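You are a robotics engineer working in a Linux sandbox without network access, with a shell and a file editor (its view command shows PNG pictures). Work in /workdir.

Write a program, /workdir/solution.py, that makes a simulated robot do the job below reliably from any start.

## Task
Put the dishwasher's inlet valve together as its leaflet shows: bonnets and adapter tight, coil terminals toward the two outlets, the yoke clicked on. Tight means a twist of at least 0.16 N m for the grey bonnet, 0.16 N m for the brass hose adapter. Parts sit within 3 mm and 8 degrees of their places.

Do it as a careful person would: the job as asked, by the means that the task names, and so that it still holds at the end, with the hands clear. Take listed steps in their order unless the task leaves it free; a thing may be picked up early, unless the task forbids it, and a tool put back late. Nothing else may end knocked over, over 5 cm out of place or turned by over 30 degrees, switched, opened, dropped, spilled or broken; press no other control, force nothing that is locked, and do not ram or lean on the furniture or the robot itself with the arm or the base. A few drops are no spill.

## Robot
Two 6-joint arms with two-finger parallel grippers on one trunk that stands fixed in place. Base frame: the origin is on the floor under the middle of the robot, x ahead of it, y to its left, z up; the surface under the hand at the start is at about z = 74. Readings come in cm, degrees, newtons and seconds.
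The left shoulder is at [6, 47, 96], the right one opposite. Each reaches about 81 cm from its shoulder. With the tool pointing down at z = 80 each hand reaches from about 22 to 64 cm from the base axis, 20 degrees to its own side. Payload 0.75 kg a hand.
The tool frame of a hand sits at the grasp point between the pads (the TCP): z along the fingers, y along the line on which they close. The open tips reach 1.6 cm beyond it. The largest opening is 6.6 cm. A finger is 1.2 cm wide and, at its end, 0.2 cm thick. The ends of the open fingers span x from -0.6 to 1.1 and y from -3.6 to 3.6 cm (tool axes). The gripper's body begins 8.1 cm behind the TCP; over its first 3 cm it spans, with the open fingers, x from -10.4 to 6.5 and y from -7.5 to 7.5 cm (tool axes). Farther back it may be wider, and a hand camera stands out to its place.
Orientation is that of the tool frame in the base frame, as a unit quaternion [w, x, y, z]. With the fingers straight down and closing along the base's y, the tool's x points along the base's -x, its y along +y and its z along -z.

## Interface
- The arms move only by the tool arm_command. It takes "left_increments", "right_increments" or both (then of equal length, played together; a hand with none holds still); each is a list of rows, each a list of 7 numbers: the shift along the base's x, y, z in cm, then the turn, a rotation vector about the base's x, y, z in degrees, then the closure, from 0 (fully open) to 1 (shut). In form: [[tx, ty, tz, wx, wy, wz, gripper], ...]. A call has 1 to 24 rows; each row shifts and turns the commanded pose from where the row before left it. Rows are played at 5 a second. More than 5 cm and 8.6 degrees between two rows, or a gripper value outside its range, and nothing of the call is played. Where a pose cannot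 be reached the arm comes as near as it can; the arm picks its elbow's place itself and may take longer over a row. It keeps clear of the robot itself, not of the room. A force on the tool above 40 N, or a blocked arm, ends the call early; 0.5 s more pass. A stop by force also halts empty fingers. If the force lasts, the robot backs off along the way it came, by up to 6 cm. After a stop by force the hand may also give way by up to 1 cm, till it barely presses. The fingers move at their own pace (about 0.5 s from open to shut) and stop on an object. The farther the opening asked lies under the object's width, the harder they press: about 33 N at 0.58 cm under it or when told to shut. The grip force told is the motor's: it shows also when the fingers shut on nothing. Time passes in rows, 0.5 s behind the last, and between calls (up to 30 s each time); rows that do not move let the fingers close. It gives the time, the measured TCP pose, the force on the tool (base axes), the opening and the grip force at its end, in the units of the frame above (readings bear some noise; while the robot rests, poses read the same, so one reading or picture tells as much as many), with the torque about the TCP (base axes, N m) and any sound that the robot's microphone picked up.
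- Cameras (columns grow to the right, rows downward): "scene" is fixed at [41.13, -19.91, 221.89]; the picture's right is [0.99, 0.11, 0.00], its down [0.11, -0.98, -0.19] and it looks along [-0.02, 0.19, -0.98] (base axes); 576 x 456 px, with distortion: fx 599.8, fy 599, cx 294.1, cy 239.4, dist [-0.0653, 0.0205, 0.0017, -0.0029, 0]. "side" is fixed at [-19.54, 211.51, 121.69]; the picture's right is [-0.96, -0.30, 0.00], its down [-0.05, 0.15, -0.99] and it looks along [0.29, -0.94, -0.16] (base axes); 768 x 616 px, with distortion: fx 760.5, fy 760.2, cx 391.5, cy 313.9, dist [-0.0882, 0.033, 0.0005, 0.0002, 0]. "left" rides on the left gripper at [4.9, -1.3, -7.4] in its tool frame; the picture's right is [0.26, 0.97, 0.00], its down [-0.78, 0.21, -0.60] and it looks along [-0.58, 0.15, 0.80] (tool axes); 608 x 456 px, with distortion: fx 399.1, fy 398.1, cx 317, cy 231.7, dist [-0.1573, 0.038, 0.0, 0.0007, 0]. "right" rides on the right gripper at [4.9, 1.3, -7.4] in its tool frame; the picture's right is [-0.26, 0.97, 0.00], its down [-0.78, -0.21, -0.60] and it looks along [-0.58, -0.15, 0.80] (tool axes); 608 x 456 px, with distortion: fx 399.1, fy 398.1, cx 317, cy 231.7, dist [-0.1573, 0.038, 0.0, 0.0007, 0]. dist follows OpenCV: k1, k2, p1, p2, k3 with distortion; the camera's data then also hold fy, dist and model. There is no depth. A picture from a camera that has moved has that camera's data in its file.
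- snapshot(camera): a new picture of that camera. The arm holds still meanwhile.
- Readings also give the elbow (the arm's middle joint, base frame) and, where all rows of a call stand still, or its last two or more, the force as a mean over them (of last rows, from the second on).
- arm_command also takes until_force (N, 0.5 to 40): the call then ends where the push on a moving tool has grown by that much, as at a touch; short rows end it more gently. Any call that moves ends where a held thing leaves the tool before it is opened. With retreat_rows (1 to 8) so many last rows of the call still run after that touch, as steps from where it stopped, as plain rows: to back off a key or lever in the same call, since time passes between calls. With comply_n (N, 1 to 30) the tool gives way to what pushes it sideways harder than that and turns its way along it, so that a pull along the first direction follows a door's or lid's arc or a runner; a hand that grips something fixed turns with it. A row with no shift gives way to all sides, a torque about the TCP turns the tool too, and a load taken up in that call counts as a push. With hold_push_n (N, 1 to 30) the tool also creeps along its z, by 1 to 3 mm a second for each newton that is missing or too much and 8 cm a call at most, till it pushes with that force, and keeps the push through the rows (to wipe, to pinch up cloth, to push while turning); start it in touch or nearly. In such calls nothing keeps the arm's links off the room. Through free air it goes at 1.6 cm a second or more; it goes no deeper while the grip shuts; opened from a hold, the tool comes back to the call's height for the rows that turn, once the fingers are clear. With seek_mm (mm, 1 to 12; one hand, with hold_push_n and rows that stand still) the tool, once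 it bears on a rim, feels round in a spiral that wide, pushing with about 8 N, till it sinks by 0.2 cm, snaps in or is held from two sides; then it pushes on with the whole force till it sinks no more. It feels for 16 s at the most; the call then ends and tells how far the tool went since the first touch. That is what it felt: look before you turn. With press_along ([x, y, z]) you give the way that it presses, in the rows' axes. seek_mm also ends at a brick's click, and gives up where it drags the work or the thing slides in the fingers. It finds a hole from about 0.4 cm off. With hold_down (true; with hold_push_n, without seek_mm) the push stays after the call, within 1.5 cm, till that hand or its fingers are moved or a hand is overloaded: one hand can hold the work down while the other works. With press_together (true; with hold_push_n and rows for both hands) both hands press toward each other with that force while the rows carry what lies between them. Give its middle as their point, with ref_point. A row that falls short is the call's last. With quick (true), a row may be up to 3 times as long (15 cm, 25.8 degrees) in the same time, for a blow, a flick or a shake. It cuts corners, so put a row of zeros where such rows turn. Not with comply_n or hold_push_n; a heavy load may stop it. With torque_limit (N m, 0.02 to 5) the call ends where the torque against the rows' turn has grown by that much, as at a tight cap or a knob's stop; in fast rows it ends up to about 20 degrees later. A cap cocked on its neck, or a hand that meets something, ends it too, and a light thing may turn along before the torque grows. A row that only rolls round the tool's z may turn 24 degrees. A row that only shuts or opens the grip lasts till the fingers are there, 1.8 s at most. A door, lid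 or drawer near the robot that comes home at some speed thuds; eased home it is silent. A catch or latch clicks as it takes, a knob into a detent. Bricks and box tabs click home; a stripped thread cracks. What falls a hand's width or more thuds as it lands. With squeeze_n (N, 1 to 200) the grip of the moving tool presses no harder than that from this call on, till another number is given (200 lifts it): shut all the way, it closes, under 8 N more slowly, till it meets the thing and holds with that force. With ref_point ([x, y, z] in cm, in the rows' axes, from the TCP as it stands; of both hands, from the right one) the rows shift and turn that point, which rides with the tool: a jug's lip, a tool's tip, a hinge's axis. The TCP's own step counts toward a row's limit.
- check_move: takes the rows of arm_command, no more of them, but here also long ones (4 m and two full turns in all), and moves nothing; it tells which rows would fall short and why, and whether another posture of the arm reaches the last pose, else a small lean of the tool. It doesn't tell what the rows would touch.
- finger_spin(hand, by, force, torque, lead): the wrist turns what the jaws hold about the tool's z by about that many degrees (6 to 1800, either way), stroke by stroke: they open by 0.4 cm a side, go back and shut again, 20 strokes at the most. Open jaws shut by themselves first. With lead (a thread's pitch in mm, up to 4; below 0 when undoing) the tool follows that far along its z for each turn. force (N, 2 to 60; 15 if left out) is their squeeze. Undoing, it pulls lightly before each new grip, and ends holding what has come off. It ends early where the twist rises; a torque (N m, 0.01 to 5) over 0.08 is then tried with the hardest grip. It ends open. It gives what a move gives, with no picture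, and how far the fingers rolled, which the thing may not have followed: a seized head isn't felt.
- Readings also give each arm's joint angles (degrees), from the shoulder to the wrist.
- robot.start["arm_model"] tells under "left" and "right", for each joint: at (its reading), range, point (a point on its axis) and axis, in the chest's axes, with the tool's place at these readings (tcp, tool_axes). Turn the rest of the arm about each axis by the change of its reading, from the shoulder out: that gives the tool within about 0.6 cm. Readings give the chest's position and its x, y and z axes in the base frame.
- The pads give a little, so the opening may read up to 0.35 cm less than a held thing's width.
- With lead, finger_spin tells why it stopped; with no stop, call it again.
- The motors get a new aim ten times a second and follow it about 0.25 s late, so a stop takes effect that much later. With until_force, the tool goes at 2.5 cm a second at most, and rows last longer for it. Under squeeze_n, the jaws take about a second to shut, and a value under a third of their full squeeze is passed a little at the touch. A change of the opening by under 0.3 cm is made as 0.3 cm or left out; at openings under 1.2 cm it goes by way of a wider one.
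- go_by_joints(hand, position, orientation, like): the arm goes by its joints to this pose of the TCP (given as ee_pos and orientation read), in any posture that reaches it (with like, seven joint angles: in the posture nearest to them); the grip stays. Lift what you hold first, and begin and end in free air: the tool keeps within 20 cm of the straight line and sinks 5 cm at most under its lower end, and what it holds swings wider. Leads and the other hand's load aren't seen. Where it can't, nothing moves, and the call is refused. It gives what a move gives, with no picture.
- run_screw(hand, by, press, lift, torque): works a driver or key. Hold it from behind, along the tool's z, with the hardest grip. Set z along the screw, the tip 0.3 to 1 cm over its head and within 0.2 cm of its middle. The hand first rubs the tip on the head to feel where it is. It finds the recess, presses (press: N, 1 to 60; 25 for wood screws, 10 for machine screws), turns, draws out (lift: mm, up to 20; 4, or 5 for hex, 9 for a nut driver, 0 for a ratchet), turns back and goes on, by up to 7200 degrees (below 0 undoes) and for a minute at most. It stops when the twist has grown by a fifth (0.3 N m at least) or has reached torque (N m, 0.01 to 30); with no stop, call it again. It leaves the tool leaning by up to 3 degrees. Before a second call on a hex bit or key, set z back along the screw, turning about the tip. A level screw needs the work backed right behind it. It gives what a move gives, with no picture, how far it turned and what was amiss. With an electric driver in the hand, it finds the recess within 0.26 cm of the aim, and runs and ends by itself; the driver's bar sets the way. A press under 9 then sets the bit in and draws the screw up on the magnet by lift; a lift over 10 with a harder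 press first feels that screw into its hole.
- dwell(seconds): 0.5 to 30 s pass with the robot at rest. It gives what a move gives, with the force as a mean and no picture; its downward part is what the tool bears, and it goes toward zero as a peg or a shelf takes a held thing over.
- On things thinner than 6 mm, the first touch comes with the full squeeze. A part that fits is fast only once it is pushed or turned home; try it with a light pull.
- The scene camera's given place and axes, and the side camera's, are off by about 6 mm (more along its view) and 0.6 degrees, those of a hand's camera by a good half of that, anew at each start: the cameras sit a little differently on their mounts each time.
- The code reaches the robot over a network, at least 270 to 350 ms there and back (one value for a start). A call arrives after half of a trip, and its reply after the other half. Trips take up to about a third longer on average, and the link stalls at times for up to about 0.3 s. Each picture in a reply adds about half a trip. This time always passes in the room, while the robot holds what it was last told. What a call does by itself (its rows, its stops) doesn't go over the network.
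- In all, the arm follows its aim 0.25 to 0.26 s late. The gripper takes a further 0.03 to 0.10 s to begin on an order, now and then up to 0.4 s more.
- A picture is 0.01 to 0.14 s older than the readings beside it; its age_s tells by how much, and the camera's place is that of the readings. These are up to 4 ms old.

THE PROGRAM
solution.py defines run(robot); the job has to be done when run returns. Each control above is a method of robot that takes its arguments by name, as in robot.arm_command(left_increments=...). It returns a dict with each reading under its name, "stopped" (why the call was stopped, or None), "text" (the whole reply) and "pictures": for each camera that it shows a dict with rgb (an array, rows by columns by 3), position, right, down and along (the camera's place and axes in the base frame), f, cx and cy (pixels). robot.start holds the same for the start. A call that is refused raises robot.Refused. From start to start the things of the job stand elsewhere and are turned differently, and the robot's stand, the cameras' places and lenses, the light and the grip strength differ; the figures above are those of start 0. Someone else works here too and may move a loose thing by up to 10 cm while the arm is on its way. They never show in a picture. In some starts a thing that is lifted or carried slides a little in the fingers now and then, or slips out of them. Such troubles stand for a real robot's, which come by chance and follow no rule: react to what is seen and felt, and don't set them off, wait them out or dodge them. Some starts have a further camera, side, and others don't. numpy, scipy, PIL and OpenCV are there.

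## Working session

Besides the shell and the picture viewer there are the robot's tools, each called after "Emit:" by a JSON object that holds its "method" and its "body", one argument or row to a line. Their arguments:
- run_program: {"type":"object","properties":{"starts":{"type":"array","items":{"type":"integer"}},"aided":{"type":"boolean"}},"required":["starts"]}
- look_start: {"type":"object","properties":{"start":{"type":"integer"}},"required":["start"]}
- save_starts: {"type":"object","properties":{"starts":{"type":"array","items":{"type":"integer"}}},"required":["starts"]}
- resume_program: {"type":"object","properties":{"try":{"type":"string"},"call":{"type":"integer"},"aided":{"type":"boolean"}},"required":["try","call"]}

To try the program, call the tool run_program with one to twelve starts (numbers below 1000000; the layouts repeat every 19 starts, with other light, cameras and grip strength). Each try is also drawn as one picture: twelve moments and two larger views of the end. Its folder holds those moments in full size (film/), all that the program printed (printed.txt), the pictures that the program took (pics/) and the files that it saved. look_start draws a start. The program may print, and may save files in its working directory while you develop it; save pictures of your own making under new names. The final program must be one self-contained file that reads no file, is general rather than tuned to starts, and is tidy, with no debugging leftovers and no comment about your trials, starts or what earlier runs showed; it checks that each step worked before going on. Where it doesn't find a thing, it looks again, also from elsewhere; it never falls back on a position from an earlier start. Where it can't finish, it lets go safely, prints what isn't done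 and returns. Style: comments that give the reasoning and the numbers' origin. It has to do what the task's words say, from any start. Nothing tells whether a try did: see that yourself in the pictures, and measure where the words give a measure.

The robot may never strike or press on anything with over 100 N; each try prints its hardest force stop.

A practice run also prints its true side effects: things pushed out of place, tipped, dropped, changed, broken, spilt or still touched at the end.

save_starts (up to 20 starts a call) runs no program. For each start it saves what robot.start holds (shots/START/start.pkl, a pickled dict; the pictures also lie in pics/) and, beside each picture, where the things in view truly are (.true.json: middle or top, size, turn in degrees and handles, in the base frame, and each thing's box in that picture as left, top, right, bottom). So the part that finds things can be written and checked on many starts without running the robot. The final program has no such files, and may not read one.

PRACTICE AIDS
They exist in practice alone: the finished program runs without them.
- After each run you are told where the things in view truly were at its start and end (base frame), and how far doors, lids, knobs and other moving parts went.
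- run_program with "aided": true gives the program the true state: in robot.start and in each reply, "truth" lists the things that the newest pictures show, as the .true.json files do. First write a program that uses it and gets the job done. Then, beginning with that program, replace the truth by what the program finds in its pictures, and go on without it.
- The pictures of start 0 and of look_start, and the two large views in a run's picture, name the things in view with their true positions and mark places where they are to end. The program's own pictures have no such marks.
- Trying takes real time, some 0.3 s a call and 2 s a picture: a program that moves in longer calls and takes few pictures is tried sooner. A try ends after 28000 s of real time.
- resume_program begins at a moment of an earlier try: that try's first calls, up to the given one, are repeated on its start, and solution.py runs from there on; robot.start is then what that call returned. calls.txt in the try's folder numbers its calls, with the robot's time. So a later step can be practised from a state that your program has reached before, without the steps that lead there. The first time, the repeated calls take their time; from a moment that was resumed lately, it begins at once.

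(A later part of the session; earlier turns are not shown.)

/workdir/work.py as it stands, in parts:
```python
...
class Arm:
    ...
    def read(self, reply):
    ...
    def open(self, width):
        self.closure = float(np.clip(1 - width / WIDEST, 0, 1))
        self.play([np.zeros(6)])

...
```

```bash
cd /workdir; cat src/j_job.py; cat lab.py; cat exp2.py
```

```text
# ----------------------------------------------------------------------------
# Handling parts
# ----------------------------------------------------------------------------
PITCH = 0.2   # of both threads
TWIST = 0.22  # N m: the 0.16 that is asked for, and twice the scatter of the torque reading
PRESS = 15.0  # N


def heard(arm, sound):
    return sound in arm.reply["text"].lower()


class Job:
    def __init__(self, bench):
        self.bench = bench
        self.steps = leaflet_steps()
        self.body = next(thing for thing in bench.things if thing.kind is BODY)
        self.worker = min(bench.arms.values(), key=lambda arm: norm(arm.shoulder - self.body.middle))
        self.planner = Planner(bench, self.body, self.worker)

    def descend(self, arm, goal, gate, tolerance, *focus):
        """Takes aim `gate` cm over the pose that `goal` gives, checks by eye, and comes down to it in one stroke."""
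        for _ in range(4):
            arm.aim(shift(z=gate) @ goal(), tolerance)
            self.bench.look(arm, *focus)
            miss = (shift(z=gate) @ goal() - arm.pose)[:3, 3]
            if norm(miss[:2]) < 1.5 * tolerance and abs(miss[2]) < 0.3:
                break
        arm.stroke(gate - miss[2])
        return arm.pose[2, 3] - goal()[2, 3]

    def gate(self, tool, width, held=None):
        """The least height over a pose at which a hand that is still a little off touches nothing."""
        points = hand_points(round(float(width), 1))
        if held is not None:
            points = np.r_[points, apply(held.local, held.kind.points[::3])]
        points = apply(tool, points)
        return next((height for height in np.arange(0.8, 5, 0.4) if self.bench.gap(points + height * Z, [held]) > 0.7), 5)

    def grip(self, arm, part, grasp, width, squeeze):
        """Closes the fingers on a part, with the tool at `grasp` in the part's frame."""
        focus = [self.body, part] if part.parent is self.body else [part]

        def goal():
            return part.pose @ grasp

        self.bench.use(arm)
        gate = self.gate(goal(), width)
        self.bench.travel(arm, shift(z=gate + STROKE) @ goal())
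        arm.open(width + GAP)
        self.bench.look(arm, *focus)
        if self.descend(arm, goal, gate, 0.1, *focus) > 0.4:
            raise Trouble(f"the fingers didn't get down to the {part.kind.name}")
        arm.shut(squeeze)
        if not -0.45 < arm.width - width < 0.25:
            raise Trouble(f"the fingers didn't close squarely on the {part.kind.name}")

    def take(self, arm, part, grasp, width):
        self.grip(arm, part, grasp, width, part.kind.squeeze)
        if part.kind.round:
            # A round part's own turn is arbitrary: from here on its y is the closing axis, as in the grasps.
            part.local = part.local @ turn((heading(grasp[:3, 1]) - 90) * Z)
        part.attach(arm.tool)
        part.loosen((0.06, 0.3, 0.05, 2, 1, 2))
        arm.held = part
        self.centre_in_hand(arm, part, apply(grasp, PAD) * (0, 0, 1))

    def centre_in_hand(self, arm, part, point):
        """The pads have centred the part between them and squared it up."""
        closing = part.local[1, :3]
        axis = np.round(closing) if abs(closing).max() > 0.9 else closing
        squared = pose(rotation=swing(part.local[:3, :3] @ axis, Y))
        pivot = apply(part.local, point)
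        centred = pose(pivot * (1, 0, 1)) @ squared @ pose(-pivot) @ part.local
        information = np.zeros((6, 6))
        information[:3, :3] = np.outer(axis, axis) / 0.02 ** 2
        information[3:, 3:] = (np.eye(3) - np.outer(axis, axis)) / 0.7 ** 2
        self.bench.belief.update(part, arm.tool, centred, information)

    def let_go(self, arm, width):
        part, arm.held = arm.held, None
        part.attach(self.body if part is not self.body else None)
        arm.open(width)
        arm.lift(4.0)

    def set_down(self, arm):
        part, width = arm.held, arm.width + 0.1
        cost, stance, rest = self.planner.place_option(arm, part, inv(part.local), width, *self.planner.spots(part))
        if stance is None:
            raise Trouble(f"there is no room for the {part.kind.name}")

        def goal():
            return shift(z=-0.05) @ stance @ inv(part.local)

        gate = self.gate(goal(), width, part)
        self.bench.travel(arm, shift(z=gate + STROKE) @ goal())
        self.bench.look(arm, part)
        self.descend(arm, goal, gate, 0.2, part)
        moved = (part.pose - stance)[:2, 3]
        self.let_go(arm, width + GAP)
        part.put(shift(*moved) @ rest, 0.4 + 0.04 * angle_between(stance[:3, 2], rest[:3, 2]))
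        self.bench.face(arm, part.middle)
        self.bench.look(arm, part)

    def fit(self, arm, seat, spin):
        """Brings the held part into its seat, down to where it can be let go."""
        part, body = arm.held, self.body

        def tool_at(height):
            return body.pose @ shift(*seat.at, height) @ spin @ inv(part.local)

        self.bench.travel(arm, tool_at(seat.gates[0] + STROKE))
        self.bench.look(arm, body, part)
        for gate, end in zip(seat.gates, [*seat.gates[1:], seat.free]):
            short = self.descend(arm, lambda: tool_at(end), gate - end, 0.035 if end == seat.free else 0.1, body, part)
        body.loosen(body.rest_sigma(0.05, body.local))
        return short

    def roll(self, arm, seat, idle, pull):
        """Turns the gripped part as far as the hand can roll, or till it is tight. Returns the twist reached.

        Pressing down lets friction on the mat hold the body against the twist, up to about 0.3 N m; beyond that
        the body turns along, which spares the thread. `idle` gathers the torques read while the thread runs
        free, which are mostly the wrist's own friction.
        """
        twists = []
        while (room := JOINT_HIGH[5] - 10 - arm.joints[5]) > 8 and len(twists) < 5:
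            axis, start = joint_frames(arm.shoulder, arm.joints)[-1][:3, 2], arm.joints[5]
            # The last turn before the seat goes in short calls, so that the body isn't swung far.
            free_run = 0 if twists else (seat.free - seat.home) / PITCH * 360 - 70 - seat.turned
            count = int(np.clip(min(room, free_run) / 4, 2, 21))
            rows = [np.r_[pull / 3, 0, 0, 0]] * 3 + [np.r_[0, 0, 0, 4 * axis]] * count
            stopped = arm.play(rows, hold_push_n=PRESS, torque_limit=0.12 if count > 2 else 0.5)
            reading, pull = float(arm.torque @ -axis), 0 * pull
            twist = reading - np.median(idle or [0.12])
            seat.turned += arm.joints[5] - start
            if twist > TWIST and twists:
                return twist
            if stopped or twist > 0.08:
                twists.append(twist)
            else:
                twists.clear()
                idle.append(reading)
        return np.mean(twists[-3:]) if len(twists) > 3 else 0.0

    def screw_grasp(self, arm, part):
        """The grasp on the roll axis, with the hand rolled as far back as it goes."""
        height, width = part.kind.screws
        upright = pose(apply(part.pose, (0, 0, height))) @ DOWN @ shift(0, 0, 0.6 - TIP)
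        back = JOINT_LOW[5] + 10 - arm.tool.joints_for(upright)[5]
        return inv(part.pose) @ upright @ turn(back * Z), width

    def screw(self, seat):
        arm, part, idle = self.worker, seat.part, []
        # The press bends the arm outward by about 4 mm at each stroke, and the body would creep away with it.
        station = part.middle - 0.4 * toward(heading(part.middle - arm.shoulder))
        for _ in range(12):
            if arm.closure < 1:
                self.grip(arm, part, *self.screw_grasp(arm, part), 200)
            else:
                arm.shut(200)
            turned, pull = seat.turned, (station - part.middle) * (1, 1, 0)
            twist = self.roll(arm, seat, idle, unit(pull) * min(norm(pull), 1.0))
            sunk = min(PITCH * (seat.turned - turned) / 360, part.local[2, 3] - seat.home)
            part.local = shift(z=-sunk) @ part.local
            part.loosen((0, 0, 0.05, 0, 0, 0))
            self.body.loosen(np.multiply((0.25, 0.25, 0, 0, 0, 1.5), 3 if twist else 1), part.middle)
            arm.open(arm.width + GAP)
            arm.lift(4.0)
            self.bench.look(arm, self.body, part)
            if twist > 0.2:
                return
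        raise Trouble(f"the {part.kind.name} doesn't get tight")
"""dev harness: recording robot wrapper, truth-based things"""
import pickle,sys,time
from work import *
import work
from tools import draw
np.set_printoptions(precision=2,suppress=True,linewidth=170)
from shapes_dev import place_of
class Rec:
    def __init__(s,robot): s.r=robot; s.start=robot.start; s.log=[]; s.truth=robot.start.get('truth'); s.Refused=robot.Refused; s.n=0
    def __getattr__(s,name):
        if name.startswith('_'): raise AttributeError(name)
        def f(**k):
            r=getattr(s.r,name)(**k); s.log.append((name,k,r)); s.n+=1
            if r.get('truth'): s.truth=r['truth']
            extra=[l for l in r['text'].split('\n') if l and not l.startswith(('left','right','chest','t:','stopped'))]
            if name!='snapshot' and (r.get('stopped') or extra): log(f'   <{s.n}>',(r.get('stopped') or '')[:110],*extra)
            return r
        return f
    def save(s): pickle.dump((s.start,s.log),open('log.pkl','wb'))
    def __getstate__(s): return dict(n=s.n,log=[],truth=s.truth)
    def __setstate__(s,d): s.__dict__.update(d)
def log(*a): print(*a,file=open('log.txt','a'))
def aimed(arm,target,dist,tilt,az,roll=0):
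    """tool pose: tool axis through target, TCP dist before it; tilt outward along az"""
    R=rot([0,0,az])@rot([0,-tilt,0])@DOWN[:3,:3]@rot([0,0,roll])
    return pose(np.array(target)-R[:,2]*dist,R)
KINDS={'inlet valve body':BODY,'green flow restrictor':RESTRICTOR,'yellow strainer':STRAINER,'brass hose adapter':ADAPTER,'red diaphragm':DIAPHRAGM,'steel plunger':PLUNGER,'grey bonnet':BONNET,'blue coil':BLUE_COIL,'orange coil':ORANGE_COIL,'black yoke':YOKE,'plunger block':BLOCK}
def kind_named(n): return next(k for k in vars(work).values() if isinstance(k,Kind) and k.name==n)
Kind.__reduce__=lambda k:(kind_named,(k.name,))
def front0(p): return ((np.array([61.9,12.1,74])-p)@toward(-8)+.5*(p[:,2]-74))*.89
def truth(R,t):
    L=[x for x in R.truth or [] if KINDS.get(x['name']) is t.kind]
    return min(L,key=lambda x:norm(x['centre']-t.middle)) if L else None
def rel(b,t):
    R=b.arms['left'].robot; x=truth(R,t); y=truth(R,b.things[0])
    return x and y and f"{apply(inv(place_of(y)),x['centre'])} t{x['tilt']} y{(x['yaw']-y['yaw'])%360:.0f} body{y['centre'][:2]} {y['yaw']}"
def trace():
    """wrap methods with logging"""
    def wrapm(cls,name,after):
        f=getattr(cls,name)
        def g(s,*a,**k):
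            r=f(s,*a,**k); after(s,r,*a,**k); return r
        setattr(cls,name,g)
    def m(s,r,arm,pic,t,slack): s.lastm=getattr(s,'lastm',[])+[f's{r[2]:.2f}v{r[3]:.2f}']
    wrapm(Bench,'measure',m)
    f=Bench.check
    def check(s,arm,pic,t):
        p0=t.middle; s.lastm=[]; r=f(s,arm,pic,t); x=truth(arm.robot,t)
        e=(apply(t.pose,inv(place_of(x))[:3,:3]@(x['centre']-place_of(x)[:3,3]))-x['centre'])*10 if x else ''
        log(f'  [{arm.robot.n}] {t.kind.name}',r,*s.lastm,'d',((t.middle-p0)*10).round(1),'err',np.round(e,1) if x else ''); return r
    Bench.check=check
    wrapm(Arm,'aim',lambda s,r,T,tol:log(f'  [{s.robot.n}] aimed',((s.pose-T)[:3,3]*10).round(1)))
    wrapm(Job,'descend',lambda s,r,arm,goal,gate,*a:log(f'  [{arm.robot.n}] down {gate:.1f}',((arm.pose-goal())[:3,3]*10).round(1),'F',arm.force))
    wrapm(Job,'take',lambda s,r,arm,t,G,w:log(f' [{arm.robot.n}] took {t.kind.name} {arm.name} tilt {angle_between(arm.pose[:3,2],-Z):.0f} pitch {angle_between(G[:3,2],-Z):.0f} w {arm.width} q',arm.joints.round()))
    f2=Arm.play
    def play(s,rows,**k):
        q=s.joints[5]; r=f2(s,rows,**k)
        if 'hold_push_n' in k: log(f'  [{s.robot.n}] roll {s.joints[5]-q:.0f} {"STOP" if r else ""} z {s.pose[2,3]:.2f} F',s.force,'T %.2f'%(s.torque@-s.pose[:3,2]),'w',s.width,[(x['centre'],x['yaw']) for x in s.robot.truth if 'body' in x['name'] or norm(x['centre']-s.pose[:3,3])<2.8 and ('bonnet' in x['name'] or 'adapter' in x['name'] or 'yoke' in x['name'])])
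        return r
    Arm.play=play
    wrapm(Job,'set_down',lambda s,r,arm:log(f' [{arm.robot.n}] set down',arm.pose[:3,3]))
def aided_bench(robot,arms=('right','left')):
    R=Rec(robot); b=Bench(R); b.leaflet=(leaflet_shape(44),pose((61.9,12.1,74),rot(-8*Z)))
    for t in R.truth:
        if t['name'] in KINDS: b.things.append(Thing(b.belief,KINDS[t['name']],place_of(t),.08))
    body=b.things[0]; cov0=b.belief.cov.copy(); M=[]
    for a in b.arms.values(): a.go_by_joints(parking(a))
    for h in arms:
        arm=b.arms[h]; b.use(arm); c=body.pose[:3,3]+Z*2; hd=heading(c-arm.shoulder)
        for i,(d,tl,az,roll) in enumerate([(17,25,0,0),(15,15,50,60),(12,20,-50,-90),(10,10,0,90),(9,35,0,-150),(8,0,0,-30),(8,25,60,150)]):
            for extra in (0,10,20,30):
                T=aimed(arm,c,d,tl+extra,hd+az*(1-extra/40),roll)
                if b.route(arm,T): b.travel(arm,T); break
            else: continue
            pic=arm.snapshot()
            if not any(m[0] is arm for m in M):
                pl,inf,su,v=match(pic,finger_shape(6.6),inv(arm.camera.local),b.belief.spread(arm.tool,arm.camera)); M.append((arm,arm.joints,arm.tool,pl,inf)); b.belief.update(arm.tool,arm.camera,pl,inf)
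            pl,inf,su,v=b.measure(arm,pic,body,np.zeros(6))
            if su>.5: M.append((arm,arm.joints,body,pl,inf)); b.belief.update(body,arm.camera,pl,inf)
    now={a:a.joints for a in b.arms.values()}
    for it in range(3):
        b.belief.cov=cov0.copy()
        for arm,q,t,pl,inf in M: arm.tool.joints=q; b.belief.update(t,arm.camera,pl,inf)
    for a,q in now.items(): a.tool.joints=q
    return b
def dump(j,name):
    pickle.dump(j,open(f'{name}.pkl','wb')); print('checkpoint',name,'call',j.worker.robot.n)
def resume(robot,path):
    j=pickle.load(open(path,'rb')); R=j.worker.robot; R.r=robot; R.start=robot.start; R.Refused=robot.Refused
    for t in j.bench.things: t.shape=t.kind.shape
    for a,b in zip(j.steps,leaflet_steps()): a.__dict__.update({k:v for k,v in vars(b).items() if k!='part'})
    return j
import sys; sys.path.insert(0,'/workdir')
from lab import *
def bring(j,seat):
    b=j.bench; P=j.planner
    for k in range(5):
        parts=[t for t in b.present if t.kind is seat.kind and t.parent is None]; t0=time.time()
        c=P.direct(parts,seat); d=np.isfinite(c[0])
        if not d: c=P.relay(parts)
        log('==',seat.kind.name,'direct' if d else 'relay','%.0f %.1fs'%(c[0],time.time()-t0))
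        _,arm,t,G,w=c; j.take(arm,t,G,w); arm.lift(2); b.look(arm,t)
        cost,spin=P.fit_option(arm,seat,t,inv(t.local),w)
        if spin is None: j.set_down(arm); continue
        short=j.fit(arm,seat,spin); b.look(arm,j.body,t); print(seat.kind.name,'short %.2f'%short,rel(b,t)); return arm,t,w
def finish(j,seat,arm,t,w):
    j.let_go(arm,w+1); t.reset(j.body,shift(*seat.at,seat.home),t.slack()); seat.part=t; j.bench.look(arm,j.body,t); print('   ',rel(j.bench,t),t.local[:3,3])
def run(robot):
    trace(); b=aided_bench(robot); j=Job(b)
    try:
        for seat in j.steps[:7]:
            if seat.kind is not ADAPTER: finish(j,seat,*bring(j,seat))
        dump(j,'c1')
        arm,t,w=bring(j,j.steps[7]); dump(j,'c2')
    finally: j.worker.robot.save()
```

View /workdir/start0/pics/000_scene.png

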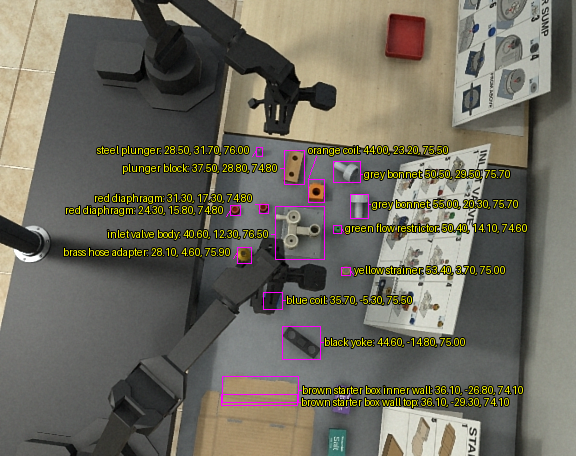

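```bash
cd /workdir; cat collect.py sv.py ed.py tools.py shapes_dev.py layouts.py | head -230; python3 - <<'E'
import pickle,json,glob
print(open(glob.glob('shots/0/pics/*scene*.true.json')[0]).read()[:2500])
E
ls runs | tail -8; ls runs/030*/
```

```text
import sys; sys.path.insert(0,'/workdir')
from lab import *
def run(robot):
    R=Rec(robot); b=Bench(R); F=Finder(b); out=[]; seen={}
    def keep(tag,shot):
        d=dict(R.log[-1][2]['pictures'][shot.arm.name]); d['rgb']=cv2.imencode('.png',d['rgb'])[1]; out.append((tag,shot.arm.name,shot.joints,shot.width,d)); R.log.clear()
        for t in R.truth: seen[(t['name'],tuple(t['centre']))]=t
    for a in b.arms.values(): a.go_by_joints(parking(a))
    for a in b.arms.values(): a.shut(200); print(a.reply[a.name+'_grip_force']); a.open(6.6)
    for shot in F.sweep(np.array([30,40,75.]),30): keep('sweep',shot)
    for t in seen.values():
        if t['name'] in KINDS: b.things.append(Thing(b.belief,KINDS[t['name']],place_of(t),.08))
    body=next(t for t in b.things if t.kind is BODY)
    for a in b.arms.values():
        for d in (27,25,23,21,20,20):
            try: keep('cal',F.shoot(a,body.middle,d))
            except Trouble as e: print(e)
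    pickle.dump((out,list(seen.values()),{k:v for k,v in robot.start.items() if k!='pictures'}),open('survey.pkl','wb'))
    print(len(out),len(b.things),[(t['centre'],t['yaw'],t['size']) for t in seen.values() if t['name']=='valve leaflet'])
"""offline survey data"""
import pickle
from work import *
import work
from mont import mont
from shapes_dev import place_of
np.set_printoptions(precision=2,suppress=True,linewidth=170)
KINDS={'inlet valve body':BODY,'green flow restrictor':RESTRICTOR,'yellow strainer':STRAINER,'brass hose adapter':ADAPTER,'red diaphragm':DIAPHRAGM,'steel plunger':PLUNGER,'grey bonnet':BONNET,'blue coil':BLUE_COIL,'orange coil':ORANGE_COIL,'black yoke':YOKE,'plunger block':BLOCK}
class Fake:
    def __init__(s,start): s.start=start
def load(i):
    out,truth,start=pickle.load(open(f'/workdir/surveys/{i}.pkl','rb')); b=Bench(Fake(start)); shots=[]
    for tag,name,q,w,d in out:
        s=Shot.__new__(Shot); d=dict(d); d['rgb']=cv2.imdecode(d['rgb'],1); s.arm=b.arms[name]; s.picture=Picture(d); s.joints=q; s.width=w; s.tag=tag; shots.append(s)
    return b,shots,truth
def sub(path,a,b):
    s=open(path).read(); assert s.count(a)==1,(path,a,s.count(a)); open(path,'w').write(s.replace(a,b))
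def between(path,a,b,new):
    s=open(path).read(); assert s.count(a)==1,(path,a,s.count(a)); i=s.index(a); k=s.index(b,i+1) if b else len(s); open(path,'w').write(s[:i]+new+s[k:])
import pickle,sys
from work import *
np.set_printoptions(precision=2,suppress=True,linewidth=170)
from mont import mont
def tool_of(s,h):
    q=s[h+'_orientation']; return pose(s[h+'_ee_pos'],Rotation.from_quat([*q[1:],q[0]]).as_matrix())
def snaps(run):
    st,log=pickle.load(open(f'/workdir/runs/{run}/log.pkl','rb')); out=[]
    for n,k,r,s in log:
        if n=='snapshot': out.append((k['camera'],r['pictures'][k['camera']],s,r.get('truth')))
    return st,out
def true_pose(t):
    return pose([*t['centre'][:2],74],rot([0,0,t['yaw']]))
def draw(pic,items,scale=2,blind=None,im=None):
    if im is None: im=cv2.resize(pic.rgb[:,:,::-1],None,fx=scale,fy=scale,interpolation=cv2.INTER_CUBIC)
    for i,(sh,pl) in enumerate(items):
        k,P,uv,n,w=pic.outline(sh,pl,[x for j,x in enumerate(items) if j!=i])
        for u in uv: cv2.circle(im,tuple(np.round(((u+0.5)*scale-0.5)*16).astype(int)),16,[(255,0,255),(0,255,0),(0,255,255),(255,255,0)][i%4],-1,cv2.LINE_AA,4)
    return im
def dark(pic):
    m=(pic.planes[...,0]<50).astype(np.uint8); m=cv2.morphologyEx(m,cv2.MORPH_OPEN,np.ones((15,15)))
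    n,l=cv2.connectedComponents(m); ids=set(l[-1])|set(l[130:,0])|set(l[200:,-1]); ids.discard(0)
    return cv2.dilate(np.isin(l,list(ids)).astype(np.uint8),np.ones((9,9)))>0
def fit(pic,sh,pl,reaches=(16,12,8,6,4,3,2,2),blind=None,sig=(1,1,1,5,5,5),others=()):
    for r in reaches:
        k,P,uv,n,w=pic.outline(sh,pl,others,blind)
        if len(k)<6: return pl,0,0
        e,q=pic.nearest_edges(uv,n,r); J=pic.slopes(pl,P,n); x=np.zeros(6)
        for it in range(4):
            W=w*q*robust(e-J@x,r*(1.5,1,.7,.6)[it])
            x=np.linalg.solve(J.T@(J*W[:,None])+np.diag(1/np.array(sig)**2)*r*r/4,J.T@(W*e))
        pl=pl@step(x)
    return pl,(w*q*robust(e-J@x,1.5)).sum()/w.sum(),len(k)
def fitdims(make,par,free,views,iters=8,reach=3,sig=(1,1,1,5,5,5),verbose=True):
    """views: list of [pic,place,blind]"""
    for it in range(iters):
        sh=make(**par); shs=[]
        for f in free:
            for dlt in (0.002,-0.002):
                s2=make(**{**par,f:par[f]+dlt})
                if len(s2.creases)==len(sh.creases) and len(s2.walls)==len(sh.walls): break
            shs.append((s2,dlt))
        H=np.eye(len(free))*10; g=np.zeros(len(free)); sc=[]
        for v in views:
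            pic,pl,blind=v[:3]
            pl,s,_=fit(pic,sh,pl,(reach,2),blind,sig); v[1]=pl; sc.append(s)
            k,P,uv,n,w=pic.outline(sh,pl,(),blind)
            if len(k)<10: continue
            e,q=pic.nearest_edges(uv,n,reach); W=w*q*robust(e,reach*(1.2 if it<iters/2 else 0.7)); J=pic.slopes(pl,P,n); eye=inv(pl)[:3,3]
            K=np.stack([np.sum((pic.project(apply(pl,s2.edges(eye)[0][k]))-uv)*n,1)/dlt for s2,dlt in shs],1)
            A=J.T@(J*W[:,None])+np.diag(1/np.array(sig)**2);B=J.T@(K*W[:,None])
            H+=K.T@(K*W[:,None])-B.T@np.linalg.solve(A,B); g+=K.T@(W*e)-B.T@np.linalg.solve(A,J.T@(W*e))
        x=np.linalg.solve(H,g)*1.3
        for f,d in zip(free,x): par[f]+=d
    sd=np.sqrt(np.diag(inv(H)))
    if verbose: print(' '.join(f'{f}={par[f]:.3f}({s:.3f})' for f,s in zip(free,sd)),'score',np.mean(sc).round(2))
    return par
def coarse(pic,sh,pl,blind,reach=30):
    k,P,uv,n,w=pic.outline(sh,pl,(),blind)
    if len(k)<6: return pl
    m=pic.best_shifts(uv,n,w,reach); v,u=np.unravel_index(m.argmax(),m.shape)
    c=uv.mean(0); a,b=pic.rays([c,c+(u-reach,v-reach)])
    return pose(rotation=swing(a,b))@pl
from work import *
def diaphragm(fr=1.19,f0=.05,fz=.27,cr=.94,cb=.67,h=1.56,H=1.6,cz=.3):
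    s=Shape(.15); s.lathe([(fr,f0,1),(fr,fz,1)]); s.lathe([(cr,cz,1),(cr,h,1)],cb); s.tube(0,cr,cz,.6); s.ring(cb,H); return s.done()
def restrictor(r=.95,z0=.05,z1=1.22,r2=.87,h=1.3,dr=.24):
    s=Shape(.15); s.lathe([(r,z0,1),(r,z1,1)]); s.ring(dr,h); return s.done()
def strainer(r=.95,z0=.02,h=2.,b=.74,H=2.):
    s=Shape(.15); s.lathe([(r,z0,1),(r,h,1)]); s.ring(b,H); return s.done()
def plunger(r=.6,z0=.03,h=3.0,r2=.45,h2=3.2,sr=.34,H=3.95):
    s=Shape(.15); s.lathe([(r,z0,.5),(r,h,.3),(r2,h2,.3)]); s.ring(sr,H,weight=2); s.wall(sr,h2,sr,H); return s.done()
def adapter(r=1.71,z0=.03,h=2.15,r2=1.55,h2=2.5,nr=.71,H=3.78,dr=.55,b=1.4,D=3.8):
    s=Shape(.2); s.lathe([(r,z0,1),(r,h,.5)],b); s.lathe([(r2,h,0),(r2,h2,1)]); s.lathe([(nr,2.9,0),(nr,H,.5)]); s.tube(0,.6,2.5,2.9); s.ring(dr,D); s.ring(b,0); return s.done()
def bonnet(r=2.13,z0=.03,h=1.97,b=1.73,tr=.95,H=5.92,tb=.72,fz=1.3):
    s=Shape(.2); s.lathe([(r,z0,1),(r,h,1)],b); s.tube(tb,r,1.3,h); s.ring(b,0); s.lathe([(tr,2.,.3),(tr,H,1)]); s.ring(tb,fz); return s.done()
def coil(a=1.82,a2=1.82,h=3.0,b=1.03,c=.15,tx=1.1,ty=2.33,tz0=1.3,tz1=2.6,bx=.55,by=3.3,bz0=1.69,bz1=2.29,py=1.1,pz0=.1,pz1=2.9,px=1.82):
    s=Shape(.2); s.box((-a,-a2,0),(a,a2,h),corner=c); s.ring(b,h); s.ring(b,0)
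    s.box((-tx,-ty,tz0),(tx,-a2+.1,tz1),.5,c)
    for k in (-1,1):
        for z in (bz0,bz1): s.line((k*bx,-ty,z),(k*bx,-by,z))
        s.line((k*bx,-by,bz0),(k*bx,-by,bz1))
        for y in (-py,py): s.line((k*px,y,pz0),(k*px,y,pz1))
    return s.done()
def yoke(l=4.7,w=1.5,t=.8,hx=3.0,hr=1.03,bx=1.1,by=.9,h=2.0,c=.1,c2=.15):
    s=Shape(.2); s.box((-l,-w,0),(l,w,t),corner=c); s.box((-bx,-by,t),(bx,by,h),.5,c2,foot=False)
    for k in (-1,1): s.ring(hr,t,shift(k*hx)); s.ring(hr,0,shift(k*hx))
    return s.done()
def block(l=4,w=1.8,h=1.6,hx=2.2,hr=.68):
    s=Shape(.3); s.box((-l,-w,0),(l,w,h),corner=.1)
    for k in (-1,1): s.ring(hr,h,shift(k*hx))
    return s.done()
def body(px=6.2,y0=-2.6,y1=7.4,pt=.3,hx=5.2,hy0=-1.4,hy1=6.0,hr=.267,sx=3.,iy=5.4,sr=1.6,sb=1.28,sz=3.4,sf=2.83,dr=.38,br=1.79,bz=2.2,ir=1.25,ib=1.01,iz=5.,jr=1.44,jz=2.5,oz=1.24,orr=.59,oy=-4.71,cw=1.06,cz=1.87,dw=.975,dz=1.86,st=1.724,it=1.33,oe=.49):
    import fitbody
    return fitbody.make(px,y0,y1,pt,hx,hy0,hy1,hr,sx,0,iy,sr,sb,sz,sf,dr,br,bz,ir,ib,iz,jr,jz,oz,orr,oy,cw,cz,dw,dz,st,it,oe)
MAKE=dict(diaphragm=diaphragm,restrictor=restrictor,strainer=strainer,plunger=plunger,adapter=adapter,bonnet=bonnet,coil=coil,yoke=yoke,block=block,body=body)
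def kind_of(t): return next((k for k in ('block','diaphragm','restrictor','strainer','plunger','adapter','bonnet','coil','yoke','body') if k in t['name']),None)
def place_of(t):
    k=kind_of(t); R=rot([0,0,t['yaw']])
    if k=='bonnet' and t['tilt']>20: R=R@rot([0,t['tilt'],0])
    c={'body':(0,1.35,2.5),'coil':(0,-.75,1.5)}.get(k,(0,0,t['size'][2]/2))
    return pose(t['centre'],R)@pose(np.negative(c))
import json,glob,numpy as np,cv2
def layout(i):
    T={}
    for f in glob.glob(f'/workdir/shots/{i}/pics/*.true.json'):
        for t in json.load(open(f))['things']: T[(t['name'],tuple(t['centre']))]=t
    return list(T.values())
if __name__=='__main__':
    from mont import mont
    ims=[]; k=5
    for i in range(19):
        im=np.full((95*k,75*k,3),235,np.uint8); P=lambda x,y:(int((x-5)*k),int((50-y)*k))
        for s in (47,-47): cv2.circle(im,P(6,s),58*k,(180,180,180),1)
        for g in range(10,80,10): cv2.line(im,P(g,50),P(g,-45),(215,215,215))
        for g in range(-40,50,10): cv2.line(im,P(5,g),P(80,g),(215,215,215) if g else (150,150,150))
        for t in layout(i):
            n=t['name']; c=next((v for w,v in dict(red=(0,0,220),blue=(220,60,0),orange=(0,130,255),green=(0,160,0),yellow=(0,210,230),grey=(130,130,130),black=(0,0,0),brass=(0,130,170),steel=(255,0,255),block=(60,100,150),body=(170,200,200)).items() if w in n.split()),(200,150,200))
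            sz=t.get('size',[2,2,2]); x,y=t['centre'][:2]
            if 'bonnet' in n: sz=[6,4.2]
            b=cv2.boxPoints((P(x,y),(sz[0]*k,sz[1]*k),-t.get('yaw',0))); cv2.fillPoly(im,[b.astype(int)],c)
            if c==(200,150,200): cv2.putText(im,n[:22],P(x-8,y),0,.35,(0,0,0))
            if 'body' in n: a=np.radians(t['yaw']); cv2.line(im,P(x,y),P(x+6*np.sin(a),y-6*np.cos(a)),(0,0,0),2)
        cv2.putText(im,str(i),(5,20),0,.7,(0,0,0),2); ims.append(im)
    mont(ims,'v/a.png',5)
{"time_s": 0.0, "things": [{"name": "inlet valve body", "centre": [40.6, 12.3, 76.5], "size": [12.4, 12.1, 5.0], "yaw": -89.0, "tilt": 0, "foot_top_z": [74.0, 79.0], "box": [275, 206, 324, 259]}, {"name": "red diaphragm", "centre": [31.3, 17.3, 74.8], "size": [2.4, 2.4, 1.6], "yaw": 175.0, "tilt": 0, "foot_top_z": [74.0, 75.6], "box": [259, 204, 268, 213]}, {"name": "steel plunger", "centre": [28.5, 31.7, 76.0], "size": [1.2, 1.2, 4.0], "yaw": 86.0, "tilt": 0, "foot_top_z": [74.0, 78.0], "box": [256, 147, 262, 156]}, {"name": "blue coil", "centre": [35.7, -5.3, 75.5], "size": [3.6, 5.1, 3.0], "yaw": -98.0, "tilt": 0, "foot_top_z": [74.0, 77.0], "box": [263, 292, 282, 309]}, {"name": "red diaphragm", "centre": [24.3, 15.8, 74.8], "size": [2.4, 2.4, 1.6], "yaw": 96.0, "tilt": 0, "foot_top_z": [74.0, 75.6], "box": [230, 205, 240, 215]}, {"name": "steel plunger", "centre": [29.3, -5.3, 76.0], "size": [1.2, 1.2, 4.0], "yaw": 122.0, "tilt": 0, "foot_top_z": [74.0, 78.0]}, {"name": "orange coil", "centre": [44.0, 23.2, 75.5], "size": [3.6, 5.1, 3.0], "yaw": -178.0, "tilt": 0, "foot_top_z": [74.0, 77.0], "box": [308, 179, 324, 202]}, {"name": "green flow restrictor", "centre": [50.4, 14.1, 74.6], "size": [1.9, 1.9, 1.3], "yaw": -44.0, "tilt": 0, "foot_top_z": [74.0, 75.3], "box": [333, 225, 341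, 233]}, {"name": "yellow strainer", "centre": [53.4, 3.7, 75.0], "size": [1.9, 1.9, 2.0], "yaw": 19.0, "tilt": 0, "foot_top_z": [74.0, 76.0], "box": [341, 267, 350, 275]}, {"name": "grey bonnet", "centre": [55.0, 20.3, 75.7], "size": [4.2, 4.2, 6.0], "yaw": -84.0, "tilt": 107, "foot_top_z": [72.8, 78.6], "box": [350, 194, 368, 218]}, {"name": "grey bonnet", "centre": [50.5, 29.5, 75.7], "size": [4.2, 4.2, 6.0], "yaw": 150.0, "tilt": 107, "foot_top_z": [72.8, 78.6], "box": [333, 161, 360, 182]}, {"name": "black yoke", "centre": [44.6, -14.8, 75.0], "size": [9.4, 3.0, 2.0], "yaw": -29.0, "tilt": 0, "foot_top_z": [74.0, 76.0], "box": [282, 326, 320, 359]}, {"name": "brass hose adapter", "centre": [28.1, 4.6, 75.9], "size": [3.4, 3.4, 3.8], "yaw": 35.0, "tilt": 0, "foot_top_z": [74.0, 77.8], "box": [237, 247, 251, 263]}, {"name": "plunger block", "centre": [37.5, 28.8, 74.8], "size": [8.0, 3.6, 1.6], "yaw": -95.0, "tilt": 0, "foot_top_z": [74.0, 75.6], "box": [284, 150, 304, 184]}, {"name": "brown starter box inner wall", "centre": [36.1, -26.8, 74.1], "handles": [[36.1, -25.4, 74.1]], "moves": "turns", "axis": [1.0, 0.0, 0.0], "pivot": [36.1, -29.0, 74.1], "now": 0.0, "shut_op
034_start14
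034_start15
034_start16
034_start17
034_start18
034_start2
034_start6
034_start8
c4.pkl
c5.pkl
c6.pkl
calls.txt
film
film.png
log.pkl
log.txt
pics
printed.txt
solution.py
```

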